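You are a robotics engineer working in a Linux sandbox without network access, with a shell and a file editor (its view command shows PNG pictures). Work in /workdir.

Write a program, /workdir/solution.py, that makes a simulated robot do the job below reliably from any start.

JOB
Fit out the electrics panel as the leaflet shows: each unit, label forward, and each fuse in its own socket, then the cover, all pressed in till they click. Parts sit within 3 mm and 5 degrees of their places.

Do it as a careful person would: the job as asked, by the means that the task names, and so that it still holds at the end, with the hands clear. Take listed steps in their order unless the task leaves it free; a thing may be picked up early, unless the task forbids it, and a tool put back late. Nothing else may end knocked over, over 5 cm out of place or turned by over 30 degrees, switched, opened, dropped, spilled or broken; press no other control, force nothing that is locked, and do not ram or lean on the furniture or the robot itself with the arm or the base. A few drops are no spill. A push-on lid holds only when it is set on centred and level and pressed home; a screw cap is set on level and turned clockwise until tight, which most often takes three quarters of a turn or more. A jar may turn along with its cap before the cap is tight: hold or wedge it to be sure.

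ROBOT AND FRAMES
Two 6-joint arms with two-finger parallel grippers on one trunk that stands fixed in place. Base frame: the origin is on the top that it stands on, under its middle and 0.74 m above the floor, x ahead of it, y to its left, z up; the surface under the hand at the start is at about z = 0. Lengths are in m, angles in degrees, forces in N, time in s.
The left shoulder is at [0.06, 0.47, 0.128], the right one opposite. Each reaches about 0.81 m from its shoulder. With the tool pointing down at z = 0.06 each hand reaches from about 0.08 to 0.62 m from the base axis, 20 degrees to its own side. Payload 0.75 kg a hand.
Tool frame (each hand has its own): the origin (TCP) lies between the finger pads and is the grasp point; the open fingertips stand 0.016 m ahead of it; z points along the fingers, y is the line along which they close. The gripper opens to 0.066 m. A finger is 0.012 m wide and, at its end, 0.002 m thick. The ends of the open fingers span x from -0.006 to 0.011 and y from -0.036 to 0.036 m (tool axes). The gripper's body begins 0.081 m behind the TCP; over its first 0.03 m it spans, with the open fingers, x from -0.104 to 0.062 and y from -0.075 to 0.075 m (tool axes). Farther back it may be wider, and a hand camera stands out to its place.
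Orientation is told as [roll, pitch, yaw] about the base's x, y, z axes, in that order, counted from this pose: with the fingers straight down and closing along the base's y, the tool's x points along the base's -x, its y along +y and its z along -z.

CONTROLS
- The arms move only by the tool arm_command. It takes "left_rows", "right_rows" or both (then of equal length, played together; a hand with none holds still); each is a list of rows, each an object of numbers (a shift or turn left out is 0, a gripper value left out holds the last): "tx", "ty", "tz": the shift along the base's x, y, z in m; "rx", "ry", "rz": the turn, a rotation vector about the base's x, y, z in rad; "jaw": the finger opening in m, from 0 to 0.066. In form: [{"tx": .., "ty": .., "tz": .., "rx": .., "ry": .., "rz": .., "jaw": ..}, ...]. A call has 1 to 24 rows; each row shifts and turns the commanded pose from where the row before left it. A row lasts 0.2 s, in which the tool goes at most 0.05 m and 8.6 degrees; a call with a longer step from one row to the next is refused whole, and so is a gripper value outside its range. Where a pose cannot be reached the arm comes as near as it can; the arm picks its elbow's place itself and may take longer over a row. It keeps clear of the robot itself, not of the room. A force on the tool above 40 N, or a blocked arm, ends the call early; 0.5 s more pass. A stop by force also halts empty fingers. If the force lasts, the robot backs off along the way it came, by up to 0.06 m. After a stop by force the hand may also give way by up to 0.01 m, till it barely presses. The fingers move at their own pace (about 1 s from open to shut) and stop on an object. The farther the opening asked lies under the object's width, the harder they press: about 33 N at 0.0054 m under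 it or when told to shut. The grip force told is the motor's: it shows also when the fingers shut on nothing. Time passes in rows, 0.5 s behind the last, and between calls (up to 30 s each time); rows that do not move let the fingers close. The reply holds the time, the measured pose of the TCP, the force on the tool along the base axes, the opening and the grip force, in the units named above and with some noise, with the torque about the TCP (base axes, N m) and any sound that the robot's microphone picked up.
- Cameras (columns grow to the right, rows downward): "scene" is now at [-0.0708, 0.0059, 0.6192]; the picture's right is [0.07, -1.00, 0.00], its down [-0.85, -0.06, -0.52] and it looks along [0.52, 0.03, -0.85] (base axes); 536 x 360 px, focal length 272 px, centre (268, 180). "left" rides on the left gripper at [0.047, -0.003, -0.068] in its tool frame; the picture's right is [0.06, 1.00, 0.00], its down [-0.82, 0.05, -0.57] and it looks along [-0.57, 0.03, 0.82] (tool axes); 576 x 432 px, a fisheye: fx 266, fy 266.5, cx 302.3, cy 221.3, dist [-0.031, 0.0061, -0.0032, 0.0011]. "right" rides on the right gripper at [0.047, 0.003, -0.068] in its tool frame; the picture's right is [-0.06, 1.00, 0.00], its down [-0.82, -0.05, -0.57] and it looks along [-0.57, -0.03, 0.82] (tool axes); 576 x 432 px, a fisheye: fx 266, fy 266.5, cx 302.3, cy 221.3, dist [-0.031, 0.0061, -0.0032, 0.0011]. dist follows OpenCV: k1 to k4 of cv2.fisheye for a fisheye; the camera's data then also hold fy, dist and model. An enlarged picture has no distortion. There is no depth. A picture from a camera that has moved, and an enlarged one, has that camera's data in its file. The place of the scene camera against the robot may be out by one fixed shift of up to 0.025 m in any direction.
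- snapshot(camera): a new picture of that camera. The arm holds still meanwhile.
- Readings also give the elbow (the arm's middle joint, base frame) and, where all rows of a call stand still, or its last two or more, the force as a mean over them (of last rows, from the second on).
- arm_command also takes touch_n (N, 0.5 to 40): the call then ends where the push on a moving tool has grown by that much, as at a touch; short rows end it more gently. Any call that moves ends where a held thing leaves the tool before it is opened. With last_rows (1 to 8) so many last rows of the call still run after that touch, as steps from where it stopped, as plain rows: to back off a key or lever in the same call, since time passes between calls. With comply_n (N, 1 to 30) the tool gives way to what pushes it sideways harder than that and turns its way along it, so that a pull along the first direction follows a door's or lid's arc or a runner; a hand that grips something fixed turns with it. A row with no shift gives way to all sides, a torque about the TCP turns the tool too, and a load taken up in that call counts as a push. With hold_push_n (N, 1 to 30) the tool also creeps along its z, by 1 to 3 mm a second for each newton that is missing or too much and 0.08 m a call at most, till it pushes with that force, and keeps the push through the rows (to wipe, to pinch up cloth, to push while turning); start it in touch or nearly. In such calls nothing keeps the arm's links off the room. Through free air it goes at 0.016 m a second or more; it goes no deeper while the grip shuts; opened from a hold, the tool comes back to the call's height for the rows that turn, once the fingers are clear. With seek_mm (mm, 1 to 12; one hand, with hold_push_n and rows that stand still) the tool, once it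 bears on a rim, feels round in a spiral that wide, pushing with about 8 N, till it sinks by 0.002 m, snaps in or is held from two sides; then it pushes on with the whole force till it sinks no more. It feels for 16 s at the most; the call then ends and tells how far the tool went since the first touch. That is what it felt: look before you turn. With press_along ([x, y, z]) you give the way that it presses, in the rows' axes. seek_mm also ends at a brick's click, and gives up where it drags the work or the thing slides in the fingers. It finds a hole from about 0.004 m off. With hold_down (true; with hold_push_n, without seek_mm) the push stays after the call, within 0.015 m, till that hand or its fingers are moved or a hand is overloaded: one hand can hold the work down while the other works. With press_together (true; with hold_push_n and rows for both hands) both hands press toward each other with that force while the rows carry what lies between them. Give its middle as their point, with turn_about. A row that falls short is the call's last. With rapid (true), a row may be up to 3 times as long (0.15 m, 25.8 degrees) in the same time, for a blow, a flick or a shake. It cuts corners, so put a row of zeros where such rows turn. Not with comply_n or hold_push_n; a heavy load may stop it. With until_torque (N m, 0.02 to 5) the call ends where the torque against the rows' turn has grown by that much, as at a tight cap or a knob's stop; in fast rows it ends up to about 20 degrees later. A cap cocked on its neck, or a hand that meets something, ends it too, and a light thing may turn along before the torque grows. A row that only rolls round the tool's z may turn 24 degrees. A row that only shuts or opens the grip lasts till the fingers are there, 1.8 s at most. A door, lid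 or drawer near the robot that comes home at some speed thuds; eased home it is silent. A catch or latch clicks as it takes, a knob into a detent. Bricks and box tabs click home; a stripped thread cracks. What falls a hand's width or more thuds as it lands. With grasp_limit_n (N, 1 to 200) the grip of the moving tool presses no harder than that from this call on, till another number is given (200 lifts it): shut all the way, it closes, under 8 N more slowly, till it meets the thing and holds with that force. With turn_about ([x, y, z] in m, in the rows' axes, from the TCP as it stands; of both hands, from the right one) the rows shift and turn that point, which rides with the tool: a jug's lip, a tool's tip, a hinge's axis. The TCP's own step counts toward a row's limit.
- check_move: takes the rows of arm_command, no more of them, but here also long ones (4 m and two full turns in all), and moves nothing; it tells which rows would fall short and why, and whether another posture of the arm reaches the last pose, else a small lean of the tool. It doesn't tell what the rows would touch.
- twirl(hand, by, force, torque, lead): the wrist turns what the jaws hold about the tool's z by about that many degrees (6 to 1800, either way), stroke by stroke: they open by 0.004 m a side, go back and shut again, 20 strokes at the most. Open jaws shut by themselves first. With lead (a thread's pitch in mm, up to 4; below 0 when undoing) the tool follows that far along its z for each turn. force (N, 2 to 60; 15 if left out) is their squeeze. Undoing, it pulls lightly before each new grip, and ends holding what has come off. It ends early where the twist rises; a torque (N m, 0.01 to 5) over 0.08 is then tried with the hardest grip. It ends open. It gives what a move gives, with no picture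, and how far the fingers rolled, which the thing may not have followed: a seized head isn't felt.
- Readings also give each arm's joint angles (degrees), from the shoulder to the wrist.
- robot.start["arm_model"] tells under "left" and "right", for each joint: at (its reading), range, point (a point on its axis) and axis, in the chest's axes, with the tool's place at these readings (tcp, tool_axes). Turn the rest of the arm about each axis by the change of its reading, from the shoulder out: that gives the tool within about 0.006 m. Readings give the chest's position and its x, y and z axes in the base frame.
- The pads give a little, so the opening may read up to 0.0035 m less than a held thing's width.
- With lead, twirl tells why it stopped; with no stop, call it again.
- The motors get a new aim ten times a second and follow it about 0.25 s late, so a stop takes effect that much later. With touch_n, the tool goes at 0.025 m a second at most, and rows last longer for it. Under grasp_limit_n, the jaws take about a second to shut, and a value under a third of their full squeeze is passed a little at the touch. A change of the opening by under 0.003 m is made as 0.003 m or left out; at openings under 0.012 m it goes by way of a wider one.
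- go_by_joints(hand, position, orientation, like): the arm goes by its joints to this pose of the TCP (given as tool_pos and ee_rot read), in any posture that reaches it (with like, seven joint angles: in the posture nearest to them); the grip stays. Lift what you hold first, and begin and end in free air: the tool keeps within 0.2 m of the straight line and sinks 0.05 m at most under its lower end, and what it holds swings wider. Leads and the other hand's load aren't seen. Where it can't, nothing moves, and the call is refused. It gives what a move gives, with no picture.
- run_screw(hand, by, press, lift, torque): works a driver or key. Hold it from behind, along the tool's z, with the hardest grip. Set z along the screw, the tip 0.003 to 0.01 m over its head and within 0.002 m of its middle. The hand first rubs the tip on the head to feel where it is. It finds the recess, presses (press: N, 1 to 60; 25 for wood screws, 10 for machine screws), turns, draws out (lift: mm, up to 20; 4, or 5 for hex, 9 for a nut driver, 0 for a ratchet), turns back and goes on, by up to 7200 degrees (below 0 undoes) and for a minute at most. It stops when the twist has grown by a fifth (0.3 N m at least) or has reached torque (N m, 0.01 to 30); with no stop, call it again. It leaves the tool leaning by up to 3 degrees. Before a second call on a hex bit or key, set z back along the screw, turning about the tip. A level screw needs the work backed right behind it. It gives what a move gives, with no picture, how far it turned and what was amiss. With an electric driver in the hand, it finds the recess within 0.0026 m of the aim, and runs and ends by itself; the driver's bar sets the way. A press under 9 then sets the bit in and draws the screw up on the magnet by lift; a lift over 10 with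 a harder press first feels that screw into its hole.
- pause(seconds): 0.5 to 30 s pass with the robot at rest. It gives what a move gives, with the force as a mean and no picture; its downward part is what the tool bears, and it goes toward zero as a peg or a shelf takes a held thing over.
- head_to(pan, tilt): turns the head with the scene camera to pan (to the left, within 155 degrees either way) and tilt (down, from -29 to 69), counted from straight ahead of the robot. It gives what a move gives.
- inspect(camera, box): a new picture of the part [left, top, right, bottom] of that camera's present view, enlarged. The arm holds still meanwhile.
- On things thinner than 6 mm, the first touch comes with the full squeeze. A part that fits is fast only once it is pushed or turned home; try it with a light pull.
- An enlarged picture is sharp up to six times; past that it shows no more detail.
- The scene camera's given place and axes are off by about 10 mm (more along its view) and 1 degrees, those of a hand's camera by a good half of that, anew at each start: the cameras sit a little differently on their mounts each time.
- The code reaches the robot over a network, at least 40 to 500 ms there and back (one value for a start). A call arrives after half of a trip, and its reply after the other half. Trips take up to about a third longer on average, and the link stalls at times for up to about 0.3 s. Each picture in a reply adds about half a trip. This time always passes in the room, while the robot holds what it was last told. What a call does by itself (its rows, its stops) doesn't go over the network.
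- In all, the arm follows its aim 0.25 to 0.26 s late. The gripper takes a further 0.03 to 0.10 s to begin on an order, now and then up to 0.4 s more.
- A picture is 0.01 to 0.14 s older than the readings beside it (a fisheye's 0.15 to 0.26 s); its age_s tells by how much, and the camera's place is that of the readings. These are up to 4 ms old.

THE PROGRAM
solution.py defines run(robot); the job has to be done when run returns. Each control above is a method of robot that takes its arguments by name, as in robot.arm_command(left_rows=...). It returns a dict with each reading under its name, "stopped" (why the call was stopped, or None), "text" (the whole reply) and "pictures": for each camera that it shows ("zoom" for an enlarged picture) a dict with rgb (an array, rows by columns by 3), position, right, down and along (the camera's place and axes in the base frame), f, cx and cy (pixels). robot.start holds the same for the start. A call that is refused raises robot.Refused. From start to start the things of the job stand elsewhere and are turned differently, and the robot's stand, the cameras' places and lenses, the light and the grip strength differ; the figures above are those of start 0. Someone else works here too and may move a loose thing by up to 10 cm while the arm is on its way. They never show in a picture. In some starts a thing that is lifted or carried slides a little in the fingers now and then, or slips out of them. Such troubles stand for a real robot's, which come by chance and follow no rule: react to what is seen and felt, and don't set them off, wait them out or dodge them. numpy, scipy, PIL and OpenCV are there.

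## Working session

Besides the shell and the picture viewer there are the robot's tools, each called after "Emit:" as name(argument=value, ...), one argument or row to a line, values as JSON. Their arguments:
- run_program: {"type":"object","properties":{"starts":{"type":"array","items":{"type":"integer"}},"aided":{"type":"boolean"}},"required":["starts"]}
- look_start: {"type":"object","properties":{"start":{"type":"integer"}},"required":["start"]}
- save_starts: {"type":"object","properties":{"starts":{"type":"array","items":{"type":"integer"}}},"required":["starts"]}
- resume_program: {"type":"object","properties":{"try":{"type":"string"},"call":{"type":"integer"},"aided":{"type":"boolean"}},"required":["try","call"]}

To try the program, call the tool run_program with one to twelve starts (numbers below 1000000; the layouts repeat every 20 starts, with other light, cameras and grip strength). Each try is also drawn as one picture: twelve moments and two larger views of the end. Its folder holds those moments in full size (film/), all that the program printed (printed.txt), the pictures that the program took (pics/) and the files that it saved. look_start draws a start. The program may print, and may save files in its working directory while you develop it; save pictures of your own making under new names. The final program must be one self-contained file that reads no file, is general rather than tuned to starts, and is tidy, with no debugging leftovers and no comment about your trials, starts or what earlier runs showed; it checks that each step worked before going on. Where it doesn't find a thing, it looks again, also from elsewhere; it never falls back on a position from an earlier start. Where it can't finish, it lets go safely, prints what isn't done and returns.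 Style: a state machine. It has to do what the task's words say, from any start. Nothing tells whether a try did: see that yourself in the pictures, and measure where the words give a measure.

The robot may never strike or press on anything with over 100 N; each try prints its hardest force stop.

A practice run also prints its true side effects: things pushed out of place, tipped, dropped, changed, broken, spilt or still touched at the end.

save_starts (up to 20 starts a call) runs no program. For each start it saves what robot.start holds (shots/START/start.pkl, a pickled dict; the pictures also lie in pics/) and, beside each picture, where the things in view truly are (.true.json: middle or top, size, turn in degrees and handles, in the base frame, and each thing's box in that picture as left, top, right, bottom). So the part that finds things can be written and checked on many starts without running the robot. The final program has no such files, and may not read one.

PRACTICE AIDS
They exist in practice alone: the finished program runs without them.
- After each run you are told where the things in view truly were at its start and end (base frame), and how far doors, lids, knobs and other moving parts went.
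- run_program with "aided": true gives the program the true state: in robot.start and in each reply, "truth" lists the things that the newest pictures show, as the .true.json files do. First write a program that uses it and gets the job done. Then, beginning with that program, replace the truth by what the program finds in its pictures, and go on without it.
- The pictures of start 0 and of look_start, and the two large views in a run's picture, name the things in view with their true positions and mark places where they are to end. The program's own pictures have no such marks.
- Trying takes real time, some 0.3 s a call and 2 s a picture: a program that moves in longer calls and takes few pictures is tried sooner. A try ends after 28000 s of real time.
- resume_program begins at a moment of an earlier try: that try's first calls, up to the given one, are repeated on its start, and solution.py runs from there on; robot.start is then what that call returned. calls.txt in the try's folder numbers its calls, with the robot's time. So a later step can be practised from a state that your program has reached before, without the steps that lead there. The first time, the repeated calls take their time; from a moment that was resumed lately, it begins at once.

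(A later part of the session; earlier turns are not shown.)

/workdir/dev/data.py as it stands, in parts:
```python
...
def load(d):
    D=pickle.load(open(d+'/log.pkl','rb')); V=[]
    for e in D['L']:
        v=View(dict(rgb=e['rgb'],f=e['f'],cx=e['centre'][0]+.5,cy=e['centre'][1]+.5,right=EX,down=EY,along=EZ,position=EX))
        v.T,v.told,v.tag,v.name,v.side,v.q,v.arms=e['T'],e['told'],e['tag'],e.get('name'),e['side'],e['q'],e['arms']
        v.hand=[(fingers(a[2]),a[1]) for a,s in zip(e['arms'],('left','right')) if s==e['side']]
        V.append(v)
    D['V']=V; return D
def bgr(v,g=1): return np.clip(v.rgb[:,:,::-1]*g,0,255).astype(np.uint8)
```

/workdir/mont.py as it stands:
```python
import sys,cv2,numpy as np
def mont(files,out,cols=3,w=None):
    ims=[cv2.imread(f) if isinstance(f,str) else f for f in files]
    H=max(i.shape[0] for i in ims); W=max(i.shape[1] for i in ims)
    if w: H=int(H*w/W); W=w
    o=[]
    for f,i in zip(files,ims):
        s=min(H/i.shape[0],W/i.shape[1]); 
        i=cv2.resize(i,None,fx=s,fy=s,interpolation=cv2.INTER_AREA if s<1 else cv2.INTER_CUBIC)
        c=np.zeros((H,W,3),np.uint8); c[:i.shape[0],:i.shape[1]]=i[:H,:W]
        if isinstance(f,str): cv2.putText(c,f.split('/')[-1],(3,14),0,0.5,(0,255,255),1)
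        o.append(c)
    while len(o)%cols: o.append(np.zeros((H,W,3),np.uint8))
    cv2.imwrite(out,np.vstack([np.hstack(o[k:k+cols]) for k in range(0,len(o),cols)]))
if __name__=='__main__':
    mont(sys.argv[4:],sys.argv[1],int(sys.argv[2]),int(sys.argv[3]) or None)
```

```bash
cd /workdir && cat src/f_robot.py src/g_paths.py
```

```text
# ---------------------------------------------------------------- the arms and cameras

OPEN = 0.066
# How far (degrees) a command has to lead each joint: for each N m of weight, and to overcome its friction.
SAG = np.array([0, -0.22, -0.11, -0.55, -0.4, 0])
FRICTION = np.array([0.17, 0.6, 0.2, 0.19, 0.27, 0.21])
FRICTION_BY_LOAD = np.array([0, 0.09, 0.09, 0.1, 0, 0])
MASSES = ((1, (0.02, 0, 0.2), 0.8), (2, (0, 0, 0.1), 0.32), (3, (0, 0, 0.05), 0.41), (4, (0, 0, 0.05), 0.12),
          (5, (-0.012, 0, 0), 0.6))
WIDE_BOX, FINGER_BOX = (122, 0, 482, 360), (152, 20, 452, 320)


class Arm:
    """One arm with its camera. Postures are joint angles as read; poses are true ones, in the world."""

    def __init__(self, rig, side):
        self.rig, self.side, self.chain = rig, side, Chain(side)
        self.lens = rig.robot.start["pictures"][side]
        self.told_mount = inv(read_pose(rig.robot.start, side)) @ View(self.lens).told
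        self.mount, self.offsets = self.told_mount, np.zeros(6)
        self.mount_prior = (self.told_mount, weights((3, 3, 7), 0.6))
        self.read(rig.robot.start)
        self.aim, self.aim_known = self.chain.tool(self.q), False

    def read(self, reply):
        self.q = self.chain.solve(read_pose(reply, self.side))
        self.opening = reply[self.side + "_gripper_width"]
        self.force = np.array(reply[self.side + "_contact_force"])

    def tool(self, q=None):
        return self.rig.base @ self.chain.tool((self.q if q is None else q) + self.offsets)

    def posture(self, T):
        return self.chain.solve(inv(self.rig.base) @ T) - self.offsets

    def bodies(self, q=None, opening=None):
        q = self.q if q is None else q
        frames, T = self.chain.frames(q + self.offsets), self.tool(q)
        return ([(fingers(self.opening if opening is None else opening), T), (PALM, T)]
                + [(shape, self.rig.base @ frames[k]) for k, shape in LINKS.items()])

    def command_for(self, q, direction):
        """The pose to command so that the soft joints, moving in these directions, come to this posture."""
        frames, load = self.chain.frames(q), np.zeros(6)
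        for link, centre, mass in MASSES:
            for j in range(link + 1):
                lever = apply(frames[link], centre) - frames[j][:3, 3]
                load[j] += 9.81 * mass * self.chain.signs[j] * (frames[j][:2, JOINT_AXES[j]] @ (-lever[1], lever[0]))
        return self.chain.tool(q + DEG * (SAG * load + direction * (FRICTION + FRICTION_BY_LOAD * np.abs(load))))

    def send(self, aims, jaw=None, **options):
        """Commands these poses one after the other. Gives the last reply."""
        rows = []
        for aim in aims:
            step = np.r_[aim[:3, 3] - self.aim[:3, 3], rotvec(aim[:3, :3] @ self.aim[:3, :3].T)]
            count = int(max(np.linalg.norm(step[:3]) / 0.048, np.linalg.norm(step[3:]) / 0.145)) + 1
            rows += [dict(zip(("tx", "ty", "tz", "rx", "ry", "rz"), (step / count).tolist())) for _ in range(count)]
            self.aim = aim
        if jaw is not None:
            rows[0]["jaw"] = float(np.clip(jaw, 0, OPEN))
        for k in range(0, len(rows), 24):
            reply = self.rig.call("arm_command", **{self.side + "_rows": rows[k:k + 24]}, **options)
            if reply["stopped"]:
                self.aim, self.aim_known = self.command_for(self.q, 0), False
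                break
        return reply

    def follow(self, postures, pace=1.0, jaw=None, free=True, **options):
        """Goes through postures, straight in joint space, and leaves the motors slack at the last. True if not stopped."""
        aims, start = [], self.q
        for goal in postures:
            probe = self.chain.tool(np.linspace(start, goal, 7))
            speed = np.max([gap(a, b) for a, b in zip(probe, probe[1:])], 0) * 6 / (0.036, 7.5)
            direction = np.clip((goal - start) / (0.08 * DEG), -1, 1)
            count = int(speed.max() / pace) + 1
            aims += [self.command_for(q, direction) for q in np.linspace(start, goal, count + 1)[1:]]
            start = goal
        aims += [aims[-1]] * 3 + [self.command_for(start, 0)]
        if self.send(aims, jaw, **options)["stopped"]:
            return False
        if free:
            miss = (self.q - start) * (0.4 if self.aim_known else 1.0)
            self.aim, self.aim_known = self.command_for(start + miss, 0), True
        return True

    def line(self, T, start=None):
        """Postures on the straight way to a pose."""
        start = self.tool() if start is None else start
        distance, turned = gap(start, T)
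        parts = np.linspace(0, 1, int(max(distance / 0.03, turned / 10)) + 2)[1:]
        way = untwist(inv(start) @ T)
        return [self.posture(start @ twist(way * part)) for part in parts]

    def settle(self, T, point=(0, 0, 0), within=0.0005, tries=5):
        """Corrects the pose till a point of the tool lies where it does at T. Gives the distance left."""
        for attempt in range(tries + 1):
            miss = np.linalg.norm(apply(self.tool(), point) - apply(T, point))
            if attempt == tries or (miss < within and gap(self.tool(), T)[1] < within / 0.001) or not self.follow([self.posture(T)]):
                break
        return miss

    def set_jaw(self, opening, **options):
        """Opens or shuts the fingers and waits till they are there."""
        self.send([self.aim] * 3, opening, **options)
        for _ in range(3):
            before = self.opening
            if abs(before - opening) < 0.001:
                break
            self.send([self.aim])
            if abs(self.opening - before) < 0.0003:
                break

    def enlarge(self, box_px):
        view = View(self.rig.call("inspect", camera=self.side, box=[float(b) for b in box_px])["pictures"]["zoom"])
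        view.T, view.arm, view.q = self.tool() @ self.mount, self, self.q
        return view

    def look_at(self, point, radius):
        """An enlarged picture of what lies within a radius round a point."""
        c = apply(inv(self.tool() @ self.mount), point)
        off_axis = np.arctan2(np.hypot(*c[:2]), c[2])
        bent = off_axis * (1 + np.polyval(np.r_[self.lens["dist"][::-1], 0], off_axis ** 2))
        centre = np.array([self.lens["cx"], self.lens["cy"]]) + self.lens["f"] * bent * unit(c[:2])
        size = np.array(self.lens["rgb"].shape[1::-1])
        half = np.clip(self.lens["f"] * np.arctan(radius / np.linalg.norm(c)), 48, 180)
        centre = np.clip(centre, half, size - half)
        return self.enlarge(np.r_[centre - half, centre + half])


class Rig:
    """The robot, with what has been learnt of where its arms and cameras truly are."""

    def __init__(self, robot):
        self.robot, self.base, self.heard = robot, np.eye(4), ""
        self.arms = [Arm(self, "left"), Arm(self, "right")]
        self.sightings, self.base_prior, self.scene, self.scene_pose = [], None, None, None

    def call(self, name, **arguments):
        reply = getattr(self.robot, name)(**arguments)
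        if "left_tool_pos" in reply:
            for arm in self.arms:
                arm.read(reply)
        return reply

    def other(self, arm):
        return self.arms[1 - self.arms.index(arm)]

    def bodies(self):
        return [body for arm in self.arms for body in arm.bodies()]

    def scene_view(self, points):
        """An enlarged picture from the scene camera that holds these points."""
        self.scene.T = self.scene_pose
        pixels = self.scene.project(np.asarray(points)) + 0.5
        half = np.clip(((pixels.max(0) - pixels.min(0)) / self.scene.size).max(), 1 / 6, 1) * self.scene.size / 2
        centre = np.clip((pixels.max(0) + pixels.min(0)) / 2, half, self.scene.size - half)
        view = View(self.call("inspect", camera="scene", box=np.r_[centre - half, centre + half].tolist())["pictures"]["zoom"])
        view.T = self.scene_pose
        return view

    def measure_mount(self, arm):
        """Finds how a hand's camera sits on its mount from the look of the fingers at two openings."""
        backdrop = [(Shape([box(-2000, 2000, -2000, 2000, 300, 310, GREY, 0)]), HERE)]
        A = adjoint(inv(arm.told_mount))
        T, info = HERE, A.T @ weights((3, 3, 7), 0.6) @ A
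        for opening in (0.03, OPEN):
            arm.set_jaw(opening)
            view, shape = arm.enlarge(FINGER_BOX), fingers(arm.opening)
            view.T = arm.told_mount
            outline = Outline(view, shape, T, backdrop, 4)
            fits = []
            for _, offset in best_shifts(slide(view, outline, 36, 2), 2, 3):
                rays = view.rays([outline.pixels.mean(0), outline.pixels.mean(0) + offset])
                fits.append(fit_pose([view], shape, pose(None, (rays[1] - rays[0]) * 0.075) @ T, backdrop, (T, info), (14, 8, 4, 2)))
            best = max(fits, key=lambda fit: fit.score)
            if best.score > 0.4:
                T, info = best.T, info + best.info
            note("fingers", arm.side, opening, best.score, tw(best.T))
        arm.mount = inv(T) @ arm.told_mount
        A = adjoint(arm.mount)
        arm.mount_prior = (arm.mount, A.T @ np.linalg.inv(np.linalg.inv(info) + np.linalg.inv(weights(0.15, 0.08))) @ A)

    def sight(self, view, others, rough=False):
        """Places a hand's view against the station and, if that is sure, calibrates the arms anew with it."""
        predicted = view.T
        fit = locate(view, others) if rough else place_camera([view], others, weights(2, 0.7), (8, 4, 2))
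        note("sight", view.arm.side, fit.score, fit.count, tw(inv(predicted) @ fit.T))
        if fit.score < 0.45 or fit.count < 100:
            view.T = predicted
            return False
        view.T = fit.T
        stiff = weights(100, 50)
        info = np.linalg.inv(np.linalg.inv(fit.info + stiff) + np.linalg.inv(weights(0.3, 0.08)))
        self.sightings.append((view.arm, view.q, fit.T, np.linalg.cholesky(info).T))
        self.calibrate()
        return True

    def calibrate(self):
        """Finds the joint offsets, camera mounts and place of the base that agree best with all sightings."""
        scale = np.array([MM] * 3 + [DEG] * 3)

        def adopt(x):
            self.base = self.base_prior @ twist(x[24:] * scale)
            for arm, y in zip(self.arms, x[:24].reshape(2, 12)):
                arm.offsets, arm.mount = y[:6] * DEG, arm.mount_prior[0] @ twist(y[6:] * scale)

        def errors(x):
            adopt(x)
            rows = [root @ untwist(inv(T) @ arm.tool(q) @ arm.mount) for arm, q, T, root in self.sightings]
            rows = [row / (1 + row @ row / 30) ** 0.25 for row in rows]
            for arm, y in zip(self.arms, x[:24].reshape(2, 12)):
                rows += [y[:6] / (1, 1, 1, 3, 3, 3), np.linalg.cholesky(arm.mount_prior[1]).T @ (y[6:] * scale)]
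            return np.concatenate(rows + [x[24:] / (20, 20, 0.5, 0.05, 0.05, 1.5)])

        start = np.concatenate([np.r_[arm.offsets / DEG, untwist(inv(arm.mount_prior[0]) @ arm.mount) / scale] for arm in self.arms]
                               + [untwist(inv(self.base_prior) @ self.base) / scale])
        adopt(least_squares(errors, start, ftol=1e-4, max_nfev=12).x)


# ---------------------------------------------------------------- moving through the room

DOWN = np.diag([-1.0, 1.0, -1.0])


def hand_pose(place, yaw=0.0, lean=(0.0, 0.0)):
    """A tool pose with the fingers down, turned by yaw and then leant about x and y (degrees)."""
    return pose(rot(np.r_[lean, 0] * DEG) @ rot(EZ * yaw * DEG) @ DOWN, place)


def room_at(arm, q, obstacles, enough, opening=None, load=None):
    """The gap between an arm in a posture, with its load (shape, pose in the hand), and the obstacles."""
    bodies = arm.bodies(q, opening) + ([(load[0], arm.tool(q) @ load[1])] if load else [])
    for body in bodies:
        enough = clearance(body, obstacles, enough)
        if enough < 0:
            break
    return enough


def find_route(arm, goal, obstacles, load=None, margin=0.018):
    """Postures that lead an arm to a goal with a margin to the obstacles, or None."""
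    ends = [(arm.tool(q), room_at(arm, q, obstacles, margin, None, load)) for q in (arm.q, goal)]
    nodes = [arm.q, goal]

    @functools.cache
    def passable(i, j):
        probe = arm.tool(np.linspace(nodes[i], nodes[j], 7))
        count = int(6 * np.max([np.array(gap(a, b)) / (0.018, 7) for a, b in zip(probe, probe[1:])])) + 1
        for k in sorted(range(1, count + 1), key=lambda k: k * 0.618 % 1):
            q = nodes[i] + (nodes[j] - nodes[i]) * k / count
            needed = min([margin] + [room - 0.001 + 0.1 * gap(arm.tool(q), T)[0] for T, room in ends])
            if room_at(arm, q, obstacles, max(needed, 0), None, load) < needed:
                return False
        return True

    def length(way):
        return sum(np.linalg.norm((nodes[a] - nodes[b]) * (3, 3, 2, 1, 1, 0.5)) for a, b in zip(way, way[1:]))

    if passable(0, 1):
        return [goal]
    random = np.random.default_rng(0)
    home = apply(arm.rig.base, (0.2, -0.25 * arm.chain.sign, 0.24))
    spots = [shift(z=dz) @ T for T, _ in ends for dz in (0.04, 0.1)]
    spots += [shift(*0.06 * unit(home - T[:3, 3])) @ T @ shift(z=-dz) for T, _ in ends for dz in (0, 0.05)]
    spots += [pose(arm.tool(arm.q + (goal - arm.q) * part)[:3, :3], home + random.normal(0, 0.06, 3))
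              for part in np.linspace(0, 1, 11)]
    for T in spots:
        q = np.clip(arm.posture(T), JOINT_LOW, JOINT_HIGH)
        if room_at(arm, q, obstacles, margin, None, load) >= margin:
            nodes.append(q)
    ways = [(0, *via, 1) for count in (1, 2, 3) for via in itertools.permutations(range(2, len(nodes)), count)]
    for way in sorted(ways, key=lambda way: length(way) + 0.3 * len(way)):
        if all(passable(a, b) for a, b in zip(way, way[1:])):
            return [nodes[k] for k in way[1:] for _ in range(2)][:-1]
    return None
```

```bash
cd /workdir && cat dev/core.py dev/setup0.py dev/collect1.py dev/data.py dev/ba.py
```

```text
import glob as _g, pickle, sys, os, time
for _f in sorted(_g.glob('/workdir/src/*.py')):
    exec(compile(open(_f).read(),_f,'exec'))
np.set_printoptions(precision=3,suppress=True,linewidth=170)
sys.path.insert(0,'/workdir')
from mont import mont
def draw(view,bodies,others=(),scale=1.0,spacing=3,crop=None,see=False,gain=1.0):
    im=np.clip(view.rgb[:,:,::-1]*gain,0,255).astype(np.uint8)
    im=cv2.resize(im,None,fx=scale,fy=scale,interpolation=cv2.INTER_CUBIC)
    for k,(s,T) in enumerate(bodies):
        o=Outline(view,s,T,[b for j,b in enumerate(bodies) if j!=k]+list(others),spacing,see)
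        for p in o.pixels:
            cv2.circle(im,tuple(int(x) for x in np.round(((p+0.5)*scale-0.5)*16)),10,[(0,255,0),(255,0,255),(0,255,255),(255,255,0),(0,0,255)][k%5],-1,cv2.LINE_AA,4)
    if crop is not None:
        c=view.project(crop[0])*scale; h=crop[1]
        im=cv2.getRectSubPix(im,(2*h,2*h),(float(round(c[0]))+.5,float(round(c[1]))+.5))
    return im
def tw(T):
    x=untwist(T); return np.r_[x[:3]/MM,x[3:]/DEG]
def note(*a):
    print(*[round(float(x),4) if isinstance(x,(float,np.floating)) else x for x in a],file=open('log.txt','a'))
from core import *
def park_q(arm): return arm.chain.solve(hand_pose((0.2,-0.42*arm.chain.sign,0.24),20*arm.chain.sign))
def find_station(rig):
    rig.call('head_to',pan=0,tilt=50)
    h,w=rig.robot.start['pictures']['scene']['rgb'].shape[:2]
    v=rig.scene=View(rig.call('inspect',camera='scene',box=[0,0,w,h])['pictures']['zoom'])
    cands=[]
    for x in(0.22,0.28,0.34,0.4):
        for yaw in range(-15,16,3):
            v.T=inv(shift(x)@turn(EZ,yaw))@v.told
            o=Outline(v,STATION,HERE,(),3)
            cands+=[(s,inv(swing(v,o.pixels.mean(0),d))@v.T) for s,d in best_shifts(slide(v,o,40,2),2,1)]
    fits=[]
    for s,v.T in sorted(cands,key=lambda c:-c[0])[:4]:
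        fits.append(place_camera([v],(),weights(30,5),(8,5,3,2)))
    best=max(fits,key=lambda f:f.score); rig.scene_pose=best.T
    z=rig.scene_view([(x,y,0) for x in(-.15,.15) for y in(-.31,.31)])
    f=place_camera([z],(),weights(20,3),(8,4,2)); rig.scene_pose=v.T=z.T=f.T
    B=f.T@inv(v.told); yaw=np.arctan2(B[1,0]-B[0,1],B[0,0]+B[1,1])/DEG
    p=apply(inv(B),(0,0,0)); 
    told=apply(v.told,apply(inv(f.T),(0,0,0))); eye=v.told[:3,3]; p=eye+(told-eye)*eye[2]/(eye[2]-told[2])
    rig.base=rig.base_prior=turn(EZ,yaw)@shift(*-p)
    note('station',best.score,f.score,tw(inv(rig.base)))
    fits=[]
    for x in(0.14,0.19):
      for y in(-.12,0,.12):
        T=shift(x,y); o=Outline(v,LEAFLET,T,FIXTURES,3)
        for s,d in best_shifts(slide(v,o,24,2),2,2):
            T1=swing(v,o.pixels.mean(0),d)@T; e=v.T[:3,3]; p=e+(T1[:3,3]-e)*e[2]/(e[2]-T1[2,3]); T1=shift(*p)
            fits.append(fit_pose([v],LEAFLET,T1,FIXTURES,(T1,weights((30,30,.5),(.1,2,5))),(10,5,3)))
    f=max(fits,key=lambda f:f.score); note('leaflet',f.score,tw(f.T),apply(inv(rig.base),f.T[:3,3]))
    rig.room=FIXTURES+[(LEAFLET,f.T),(MAST,rig.base)]
    return v,z
def go(rig,arm,q):
    t=time.time(); way=find_route(arm,q,rig.room+rig.other(arm).bodies()); t=time.time()-t
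    ok=way is not None and arm.follow(way)
    note('go',arm.side,way and len(way),ok,t,tw(inv(arm.tool(q))@arm.tool()))
    return ok
def calibrate_arms(rig,keep=lambda *a:0):
    for arm in rig.arms:
        s=-arm.chain.sign
        for k,(target,yaw,lean,d) in enumerate((((0,0.03*s,0.04),0,(0,0),0.22),((0,0.02*s,0.04),-80*s,(-15*s,0),0.17),((-0.01,0,0.04),60*s,(-20*s,-10),0.17),((0,0,0.04),-20*s,(-25*s,20),0.2),((-0.02,0.2*s,0.02),-100*s,(0,0),0.22))):
            T=hand_pose((0,0,0),yaw,lean); cam=T@arm.told_mount
            ray=cam[:3,:3]@unit((0,-0.28,1))
            T[:3,3]=np.array(target)-ray*d-cam[:3,3]
            q=arm.posture(T); note('view',leeway(q),T[:3,3],room_at(arm,q,rig.room,0.05))
            go(rig,arm,np.clip(q,JOINT_LOW,JOINT_HIGH))
            if k==0: rig.measure_mount(arm)
            v=arm.enlarge(WIDE_BOX); t=time.time(); rig.sight(v,arm.bodies()[:1],rough=True); note('t',time.time()-t,arm.offsets/DEG,tw(inv(rig.base))); keep('calib',v)
        go(rig,arm,park_q(arm))
import sys; sys.path.insert(0,'/workdir/dev')
from setup0 import *
def run(robot):
    rig=Rig(robot); L=[]
    def keep(tag,v,**k):
        L.append(dict(tag=tag,rgb=v.rgb.astype(np.uint8),f=v.f,centre=v.centre,T=v.T,told=v.told,side=v.arm.side if hasattr(v,'arm') else None,q=getattr(v,'q',None),arms=[(a.q,a.tool(),a.opening) for a in rig.arms],**k))
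    for arm in rig.arms: arm.follow([park_q(arm)])
    v,z=find_station(rig); keep('full',v); keep('board',z)
    truth={t['name']:t for t in list(robot.start['truth'])+list(rig.call('snapshot',camera='scene')['truth'])}
    keep('all',rig.scene_view([(x,y,0) for x in(-.24,.22) for y in(-.38,.38)]))
    for xs in((-.24,0.0),(-.02,.22)):
        for ys in((-.38,0.02),(-.02,.38)):
            keep('tile',rig.scene_view([(x,y,zz) for x in xs for y in ys for zz in(0,.04)]))
    keep('panel',rig.scene_view([(0,0,0.04)]))
    W=shift(-0.0805-truth['red fuse']['centre'][0])
    names=[n for n in truth if not n.startswith('electrics')]
    for n in names: keep('szoom',rig.scene_view([apply(W,truth[n]['centre'])]),name=n)
    calibrate_arms(rig,keep)
    for arm in rig.arms:
        s=-arm.chain.sign
        for n in names:
            p=apply(W,truth[n]['centre'])
            if (p[1]>0)!=(s>0) or n.startswith('yellow'): continue
            opts=[]
            for yaw in range(-180,180,20):
                for lean in(0,15,30):
                    T=hand_pose((0,0,0),yaw); d=unit(np.r_[(p-apply(rig.base,arm.chain.shoulder))[:2],0])
                    T=pose(rot(np.cross(d,EZ)*lean*DEG))@T
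                    T[:3,3]=p-T[:3,:3]@(-0.02,0,0.075); q=arm.posture(T)
                    if leeway(q)>2 and T[2,3]>0.085 and room_at(arm,q,rig.room,0.02)>=0.02: opts.append((yaw,lean,q))
            if not opts: continue
            a=min(opts,key=lambda o:o[1]*3+abs(o[2][5]/DEG-30)); b=min(opts,key=lambda o:o[1]*3+abs(abs((o[0]-a[0]+180)%360-180)-120)+0.1*abs(o[2][5]/DEG))
            for o in (a,b):
                if go(rig,arm,o[2]):
                    v=arm.look_at(p,0.065); keep('hzoom',v,name=n)
                    f=place_camera([v],arm.bodies()[:1],weights(2,0.7),(8,4,2)); note('check',n,f.score,f.count,tw(inv(v.T)@f.T))
        T=hand_pose((0,0,0),(hash(str(W))%7-3)*25,(-15*s,0)); p=np.array((-0.022,-0.036,0.05)); T[:3,3]=p-T[:3,:3]@(-0.025,0,0.06)
        q=arm.posture(T)
        if leeway(q)>0 and go(rig,arm,q): keep('block',arm.look_at(p,0.06))
        if s>0 and go(rig,arm,arm.posture(rig.base@hand_pose((0.17,0.2,0.2),-120,(0,0)))): keep('mast',arm.enlarge((72,0,504,432)))
        go(rig,arm,park_q(arm))
    pickle.dump(dict(L=L,truth=truth,W=W,base=rig.base,cal=[(a.offsets,a.mount) for a in rig.arms]),open('log.pkl','wb'))
from core import *
def load(d):
    D=pickle.load(open(d+'/log.pkl','rb')); V=[]
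    for e in D['L']:
        v=View(dict(rgb=e['rgb'],f=e['f'],cx=e['centre'][0]+.5,cy=e['centre'][1]+.5,right=EX,down=EY,along=EZ,position=EX))
        v.T,v.told,v.tag,v.name,v.side,v.q,v.arms=e['T'],e['told'],e['tag'],e.get('name'),e['side'],e['q'],e['arms']
        v.hand=[(fingers(a[2]),a[1]) for a,s in zip(e['arms'],('left','right')) if s==e['side']]
        V.append(v)
    D['V']=V; return D
def bgr(v,g=1): return np.clip(v.rgb[:,:,::-1]*g,0,255).astype(np.uint8)
from core import *
def edge_corners(S):
    ia=[];ib=[];off=0
    for s in S.solids:
        if s.trust>0:
            for e in s.edges:
                ia.append(off+np.argmin(np.linalg.norm(s.corners-e[:3],axis=1))); ib.append(off+np.argmin(np.linalg.norm(s.corners-e[3:6],axis=1)))
        off+=len(s.corners)
    return np.array(ia),np.array(ib)
def ba(build,P,free,groups,reaches=(5,4,3,2,2),sig=None,spacing=3,see=False,verbose=True):
    """groups: dicts with views, T, others (list or function of view), prior (T,info), key (build argument)"""
    P=dict(P); P0=dict(P); sig=sig or {}
    for reach in reaches:
        cache={}
        def get(key):
            if key not in cache:
                b=(lambda p:build(p)) if key is None else (lambda p:build(p,key))
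                S=b(P); D=np.stack([(b({**P,k:P[k]+1e-3}).corners-S.corners)/1e-3 for k in free],-1)
                cache[key]=(S,D)+edge_corners(S)
            return cache[key]
        n=len(free); N=n+6*len(groups); rows=[]
        for gi,g in enumerate(groups):
            for v in g['views']:
                S,D,ia,ib=get(getattr(v,'key',g.get('key')))
                oth=g.get('others',()); oth=oth(v) if callable(oth) else oth
                o=Outline(v,S,g['T'],oth,spacing,see)
                if len(o.pixels)<6: continue
                o.measure(reach,4 if see else 1.5)
                J=o.jacobian(g['T'])
                a,b=S.corners[ia[o.edge]],S.corners[ib[o.edge]]
                t=(((o.local-a)*(b-a)).sum(1)/((b-a)**2).sum(1))[:,None,None]
                Jp=np.einsum('ni,nik->nk',J[:,:3],D[ia[o.edge]]*(1-t)+D[ib[o.edge]]*t)
                rows.append((gi,o,np.c_[Jp,J]))
        x=np.zeros(N)
        for blur in np.geomspace(max(reach/2,1),max(reach/4,0.8),5):
            H=np.zeros((N,N)); b=np.zeros(N); sc=[]
            for gi,o,J in rows:
                idx=np.r_[np.arange(n),n+6*gi+np.arange(6)]
                m=J@x[idx]; err=o.offsets-m[:,None]; lk=o.fits*np.exp(-0.5*(err/blur)**2); tot=lk.sum(1)
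                r=(lk*err).sum(1)/(tot+1e-9); w=o.trust*tot/(tot+0.2)/blur**2/5
                H[np.ix_(idx,idx)]+=J.T@(J*w[:,None]); b[idx]+=J.T@(w*r); sc.append(lk.max(1)@o.trust/o.trust.sum())
            for k,name in enumerate(free):
                s=sig.get(name,3.0); H[k,k]+=s**-2; b[k]+=(P0[name]-P[name]-x[k])*s**-2
            for gi,g in enumerate(groups):
                c,K=g.get('prior') or (g['T'],weights(20,20)); i=slice(n+6*gi,n+6*gi+6)
                H[i,i]+=K; b[i]+=K@(untwist(inv(g['T'])@c)-x[i])
            x+=np.linalg.solve(H,b)
        for k,name in enumerate(free): P[name]=round(float(P[name]+x[k]),3)
        for gi,g in enumerate(groups): g['T']=g['T']@twist(x[n+6*gi:n+6*gi+6])
        if verbose: print('reach',reach,'score',np.mean(sc).round(3),'max step',np.abs(x[:n]).max().round(2))
    C=np.sqrt(np.diag(np.linalg.inv(H)))[:n]
    if verbose: print(' '.join(f'{k}={P[k]:.2f}'+(f'(±{c:.1f})' if c>0.15 else '') for k,c in zip(free,C)))
    return P
```

```bash
cd /workdir && cat mont.py && cat > dev/t8.py <<'E'
from data import *
import glob
runs=sorted(glob.glob('/workdir/runs/01[023]_*'))
ims={}
for r in runs:
    if not os.path.exists(r+'/log.pkl'): continue
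    D=load(r)
    print(r,[(n[:5],np.round(np.array(t['centre'])*1000+D['W'][:3,3]*1000).astype(int).tolist(),t.get('yaw'),t.get('tilt')) for n,t in D['truth'].items() if 'fuse' not in n or 'cover' in n and 'elec' not in n])
    for v in D['V']:
        if v.tag=='hzoom': ims.setdefault(v.name,[]).append(cv2.resize(bgr(v),(288,288),interpolation=cv2.INTER_AREA))
print({k:len(v) for k,v in ims.items()})
print(D['truth'])
for k,v in ims.items():
    v=v[:30]; v+= [v[0]*0]*(-len(v)%6)
    cv2.imwrite('/workdir/tmp/h_%s.png'%k.replace(' ','_'),np.vstack([np.hstack(v[i:i+6]) for i in range(0,len(v),6)]))
E
cd dev && python t8.py; ls ../tmp/h_*
```

```text
import sys,cv2,numpy as np
def mont(files,out,cols=3,w=None):
    ims=[cv2.imread(f) if isinstance(f,str) else f for f in files]
    H=max(i.shape[0] for i in ims); W=max(i.shape[1] for i in ims)
    if w: H=int(H*w/W); W=w
    o=[]
    for f,i in zip(files,ims):
        s=min(H/i.shape[0],W/i.shape[1]); 
        i=cv2.resize(i,None,fx=s,fy=s,interpolation=cv2.INTER_AREA if s<1 else cv2.INTER_CUBIC)
        c=np.zeros((H,W,3),np.uint8); c[:i.shape[0],:i.shape[1]]=i[:H,:W]
        if isinstance(f,str): cv2.putText(c,f.split('/')[-1],(3,14),0,0.5,(0,255,255),1)
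        o.append(c)
    while len(o)%cols: o.append(np.zeros((H,W,3),np.uint8))
    cv2.imwrite(out,np.vstack([np.hstack(o[k:k+cols]) for k in range(0,len(o),cols)]))
if __name__=='__main__':
    mont(sys.argv[4:],sys.argv[1],int(sys.argv[2]),int(sys.argv[3]) or None)
/workdir/runs/010_start0 [('ignit', [78, -261, 26], 123.0, 90), ('volta', [-130, -98, 26], 97.0, 90), ('start', [-138, 67, 28], -159.0, 90), ('flash', [-62, -262, 29], 155.0, 90), ('fuse ', [-104, 252, 26], -76.0, 0), ('elect', [0, 0, 34], -90.0, 0), ('elect', [0, 0, 14], -90.0, 0), ('elect', [266, -107, 133], -90.0, 0)]
/workdir/runs/010_start4 [('ignit', [-20, -224, 42], 123.0, 2), ('volta', [122, 62, 26], -163.0, 90), ('start', [-12, 329, 14], 145.0, 90), ('flash', [-108, -55, 29], 171.0, 90), ('fuse ', [-138, 197, 26], -107.0, 0), ('elect', [0, 0, 34], -90.0, 0), ('elect', [0, 0, 14], -90.0, 0), ('elect', [282, 27, 133], -90.0, 0)]
/workdir/runs/012_start101 [('ignit', [24, -164, 26], 40.0, 90), ('volta', [26, 228, 26], -6.0, 90), ('start', [80, 268, 28], 20.0, 90), ('flash', [-110, -121, 29], -76.0, 90), ('fuse ', [-112, -28, 26], 92.0, 0), ('elect', [0, 0, 34], -90.0, 0), ('elect', [0, 0, 14], -90.0, 0), ('elect', [270, -59, 133], -91.0, 0)]
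/workdir/runs/012_start102 [('ignit', [-122, -153, 26], -92.0, 90), ('volta', [62, 313, 21], 1.0, 62), ('start', [38, 226, 28], 97.0, 90), ('flash', [82, -289, 29], 14.0, 90), ('fuse ', [-146, 148, 25], 170.0, 17), ('elect', [0, 0, 34], -90.0, 0), ('elect', [0, 0, 14], -90.0, 0), ('elect', [270, 0, 133], -90.0, 0)]
/workdir/runs/012_start103 [('ignit', [10, -298, 26], -119.0, 90), ('volta', [130, 124, 26], -180.0, 90), ('start', [124, 45, 28], -125.0, 90), ('flash', [156, -124, 15], 1.0, 90), ('fuse ', [82, 292, 26], -86.0, 0), ('elect', [0, 0, 34], -90.0, 0), ('elect', [0, 0, 14], -90.0, 0), ('elect', [270, 0, 133], -90.0, 0)]
/workdir/runs/012_start105 [('ignit', [-142, -186, 26], 128.0, 90), ('volta', [-38, 226, 40], -170.0, 3), ('start', [48, 256, 28], 160.0, 90), ('flash', [118, -209, 29], -38.0, 90), ('fuse ', [-154, -49, 22], -106.0, 21), ('elect', [0, 0, 34], -90.0, 0), ('elect', [0, 0, 14], -90.0, 0), ('elect', [280, -51, 133], -91.0, 0)]
/workdir/runs/012_start106 [('ignit', [110, -201, 26], 178.0, 90), ('volta', [74, 313, 21], -73.0, 84), ('start', [112, 238, 28], 54.0, 90), ('flash', [102, -279, 29], 78.0, 90), ('fuse ', [-96, 278, 26], 135.0, 0), ('elect', [0, 0, 34], -90.0, 0), ('elect', [0, 0, 14], -90.0, 0), ('elect', [276, 64, 133], -92.0, 0)]
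/workdir/runs/012_start107 [('ignit', [142, -5, 26], -88.0, 90), ('volta', [-150, -13, 22], 156.0, 81), ('start', [82, 224, 28], 64.0, 90), ('flash', [122, -135, 29], -171.0, 90), ('fuse ', [102, 275, 26], -180.0, 0), ('elect', [0, 0, 34], -90.0, 0), ('elect', [0, 0, 14], -90.0, 0), ('elect', [270, 0, 133], -90.0, 0)]
/workdir/runs/012_start108 [('ignit', [-82, -278, 26], 102.0, 90), ('volta', [108, 138, 26], 158.0, 90), ('start', [-126, 5, 28], 42.0, 90), ('flash', [150, -56, 24], 25.0, 133), ('fuse ', [-80, 176, 26], -46.0, 0)]
/workdir/runs/012_start109 [('ignit', [22, -273, 26], 54.0, 90), ('volta', [-30, 318, 20], -83.0, 88), ('start', [166, 26, 14], -22.0, 90), ('flash', [-18, -198, 29], 163.0, 90), ('fuse ', [118, 214, 26], -67.0, 0), ('elect', [0, 0, 34], -90.0, 0), ('elect', [0, 0, 14], -90.0, 0), ('elect', [284, -6, 133], -89.0, 0)]
/workdir/runs/012_start110 [('ignit', [-156, -26, 22], -62.0, 104), ('volta', [120, 257, 26], 94.0, 90), ('start', [0, 287, 28], 89.0, 90), ('flash', [100, -116, 29], -85.0, 90), ('fuse ', [-150, 189, 24], 51.0, 18), ('elect', [0, 0, 34], -90.0, 0), ('elect', [0, 0, 14], -90.0, 0), ('elect', [278, -16, 133], -87.0, 0)]
/workdir/runs/012_start111 [('ignit', [116, 93, 26], 100.0, 90), ('volta', [-12, 308, 23], -179.0, 119), ('start', [176, 213, 14], -8.0, 90), ('flash', [10, -227, 29], 47.0, 90), ('fuse ', [-182, 74, 17], 76.0, 90), ('elect', [0, 0, 34], -90.0, 0), ('elect', [0, 0, 14], -90.0, 0), ('elect', [272, -19, 133], -90.0, 0)]
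/workdir/runs/012_start112 [('ignit', [-98, -294, 26], -46.0, 90), ('volta', [126, -51, 26], -138.0, 90), ('start', [128, 86, 28], -56.0, 90), ('flash', [90, -173, 29], -106.0, 90), ('fuse ', [-104, 250, 26], -126.0, 0), ('elect', [0, 0, 34], -90.0, 0), ('elect', [0, 0, 14], -90.0, 0), ('elect', [284, 26, 133], -90.0, 0)]
/workdir/runs/013_start100 [('ignit', [78, -261, 26], 123.0, 90), ('volta', [-130, -98, 26], 97.0, 90), ('start', [-138, 67, 28], -159.0, 90), ('flash', [-62, -262, 29], 155.0, 90), ('fuse ', [-104, 252, 26], -76.0, 0), ('elect', [0, 0, 34], -90.0, 0), ('elect', [0, 0, 14], -90.0, 0), ('elect', [266, -107, 133], -90.0, 0)]
/workdir/runs/013_start113 [('ignit', [122, -25, 26], 124.0, 90), ('volta', [56, 310, 23], -171.0, 113), ('start', [-176, -10, 14], 173.0, 90), ('flash', [102, -286, 29], 75.0, 90), ('fuse ', [-26, 316, 23], 59.0, 14), ('elect', [0, 0, 34], -90.0, 0), ('elect', [0, 0, 14], -90.0, 0), ('elect', [276, 10, 133], -88.0, 0)]
/workdir/runs/013_start114 [('ignit', [-16, -192, 26], -179.0, 90), ('volta', [36, 317, 20], -83.0, 87), ('start', [124, 123, 28], 8.0, 90), ('flash', [-172, -91, 15], -178.0, 90), ('fuse ', [-22, 315, 23], -73.0, 14), ('elect', [0, 0, 34], -90.0, 0), ('elect', [0, 0, 14], -90.0, 0), ('elect', [286, -28, 133], -90.0, 0)]
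/workdir/runs/013_start115 [('ignit', [-158, -39, 21], -13.0, 94), ('volta', [-114, 89, 26], -129.0, 90), ('start', [106, 224, 28], -148.0, 90), ('flash', [154, -142, 15], -2.0, 90), ('fuse ', [-150, 214, 24], 129.0, 18), ('elect', [0, 0, 34], -90.0, 0), ('elect', [0, 0, 14], -90.0, 0), ('elect', [276, 24, 133], -89.0, 0)]
/workdir/runs/013_start116 [('ignit', [112, 77, 26], 123.0, 90), ('volta', [-120, -16, 26], 38.0, 90), ('start', [14, 317, 20], 81.0, 60), ('flash', [-166, -114, 22], -162.0, 180), ('fuse ', [102, 278, 26], -25.0, 0), ('elect', [0, 0, 34], -90.0, 0), ('elect', [0, 0, 14], -90.0, 0), ('elect', [272, -77, 133], -88.0, 0)]
/workdir/runs/013_start117 [('ignit', [-152, -92, 23], -119.0, 105), ('volta', [-120, 22, 26], -176.0, 90), ('start', [168, 210, 20], 5.0, 180), ('flash', [100, -265, 29], 34.0, 90), ('fuse ', [-84, 247, 26], 66.0, 0), ('elect', [0, 0, 34], -90.0, 0), ('elect', [0, 0, 14], -90.0, 0), ('elect', [282, 18, 133], -91.0, 0)]
/workdir/runs/013_start118 [('ignit', [-126, -290, 26], 13.0, 90), ('volta', [-126, 40, 26], 153.0, 90), ('start', [-4, 282, 28], 10.0, 90), ('flash', [-198, -153, 15], -175.0, 90), ('fuse ', [-126, 161, 26], -86.0, 0), ('elect', [0, 0, 34], -90.0, 0), ('elect', [0, 0, 14], -90.0, 0), ('elect', [262, -110, 133], -89.0, 0)]
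/workdir/runs/013_start119 [('ignit', [118, -144, 26], 166.0, 90), ('volta', [-128, 55, 26], 131.0, 90), ('start', [116, -27, 28], 173.0, 90), ('flash', [-118, -100, 29], -50.0, 90), ('fuse ', [-132, 172, 26], -99.0, 0), ('elect', [0, 0, 34], -90.0, 0), ('elect', [0, 0, 14], -90.0, 0), ('elect', [280, -8, 133], -89.0, 0)]
{'starter relay': 42, 'blue fuse': 42, 'fuse cover': 42, 'ignition unit': 42, 'voltage regulator': 42, 'flasher relay': 42, 'red fuse': 42}
{'ignition unit': {'name': 'ignition unit', 'centre': [0.463, -0.144, 0.026], 'size': [0.056, 0.024, 0.056], 'yaw': 166.0, 'tilt': 90, 'foot_top_z': [0.014, 0.038]}, 'voltage regulator': {'name': 'voltage regulator', 'centre': [0.217, 0.055, 0.026], 'size': [0.044, 0.024, 0.052], 'yaw': 131.0, 'tilt': 90, 'foot_top_z': [0.014, 0.038]}, 'starter relay': {'name': 'starter relay', 'centre': [0.46, -0.027, 0.028], 'size': [0.028, 0.028, 0.04], 'yaw': 173.0, 'tilt': 90, 'foot_top_z': [0.014, 0.042]}, 'flasher relay': {'name': 'flasher relay', 'centre': [0.226, -0.1, 0.029], 'size': [0.03, 0.03, 0.044], 'yaw': -50.0, 'tilt': 90, 'foot_top_z': [0.01, 0.048]}, 'red fuse': {'name': 'red fuse', 'centre': [0.264, -0.16, 0.029], 'size': [0.005, 0.019, 0.02], 'yaw': -90.0, 'tilt': 0, 'foot_top_z': [0.02, 0.039]}, 'blue fuse': {'name': 'blue fuse', 'centre': [0.329, 0.165, 0.029], 'size': [0.005, 0.019, 0.02], 'yaw': -90.0, 'tilt': 0, 'foot_top_z': [0.02, 0.039]}, 'yellow fuse': {'name': 'yellow fuse', 'centre': [0.264, -0.205, 0.029], 'size': [0.005, 0.019, 0.02], 'yaw': -90.0, 'tilt': 0, 'foot_top_z': [0.02, 0.039]}, 'fuse cover': {'name': 'fuse cover', 'centre': [0.212, 0.172, 0.026], 'size': [0.085, 0.033, 0.024], 'yaw': -99.0, 'tilt': 0, 'foot_top_z': [0.014, 0.038]}, 'electrics panel': {'name': 'electrics panel', 'centre':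 [0.345, 0.0, 0.034], 'size': [0.224, 0.141, 0.039], 'yaw': -90.0, 'tilt': 0, 'foot_top_z': [0.014, 0.053]}, 'electrics board': {'name': 'electrics board', 'centre': [0.344, 0.0, 0.014], 'size': [0.6, 0.28, 0.027], 'yaw': -90.0, 'tilt': 0, 'foot_top_z': [0.0, 0.027]}, 'electrics leaflet': {'name': 'electrics leaflet', 'centre': [0.625, -0.008, 0.133], 'size': [0.42, 0.193, 0.265], 'yaw': -89.0, 'tilt': 0, 'foot_top_z': [0.0, 0.265]}}
../tmp/h_blue_fuse.png
../tmp/h_flasher_relay.png
../tmp/h_fuse_cover.png
../tmp/h_ignition_unit.png
../tmp/h_red_fuse.png
../tmp/h_starter_relay.png
../tmp/h_voltage_regulator.png
```

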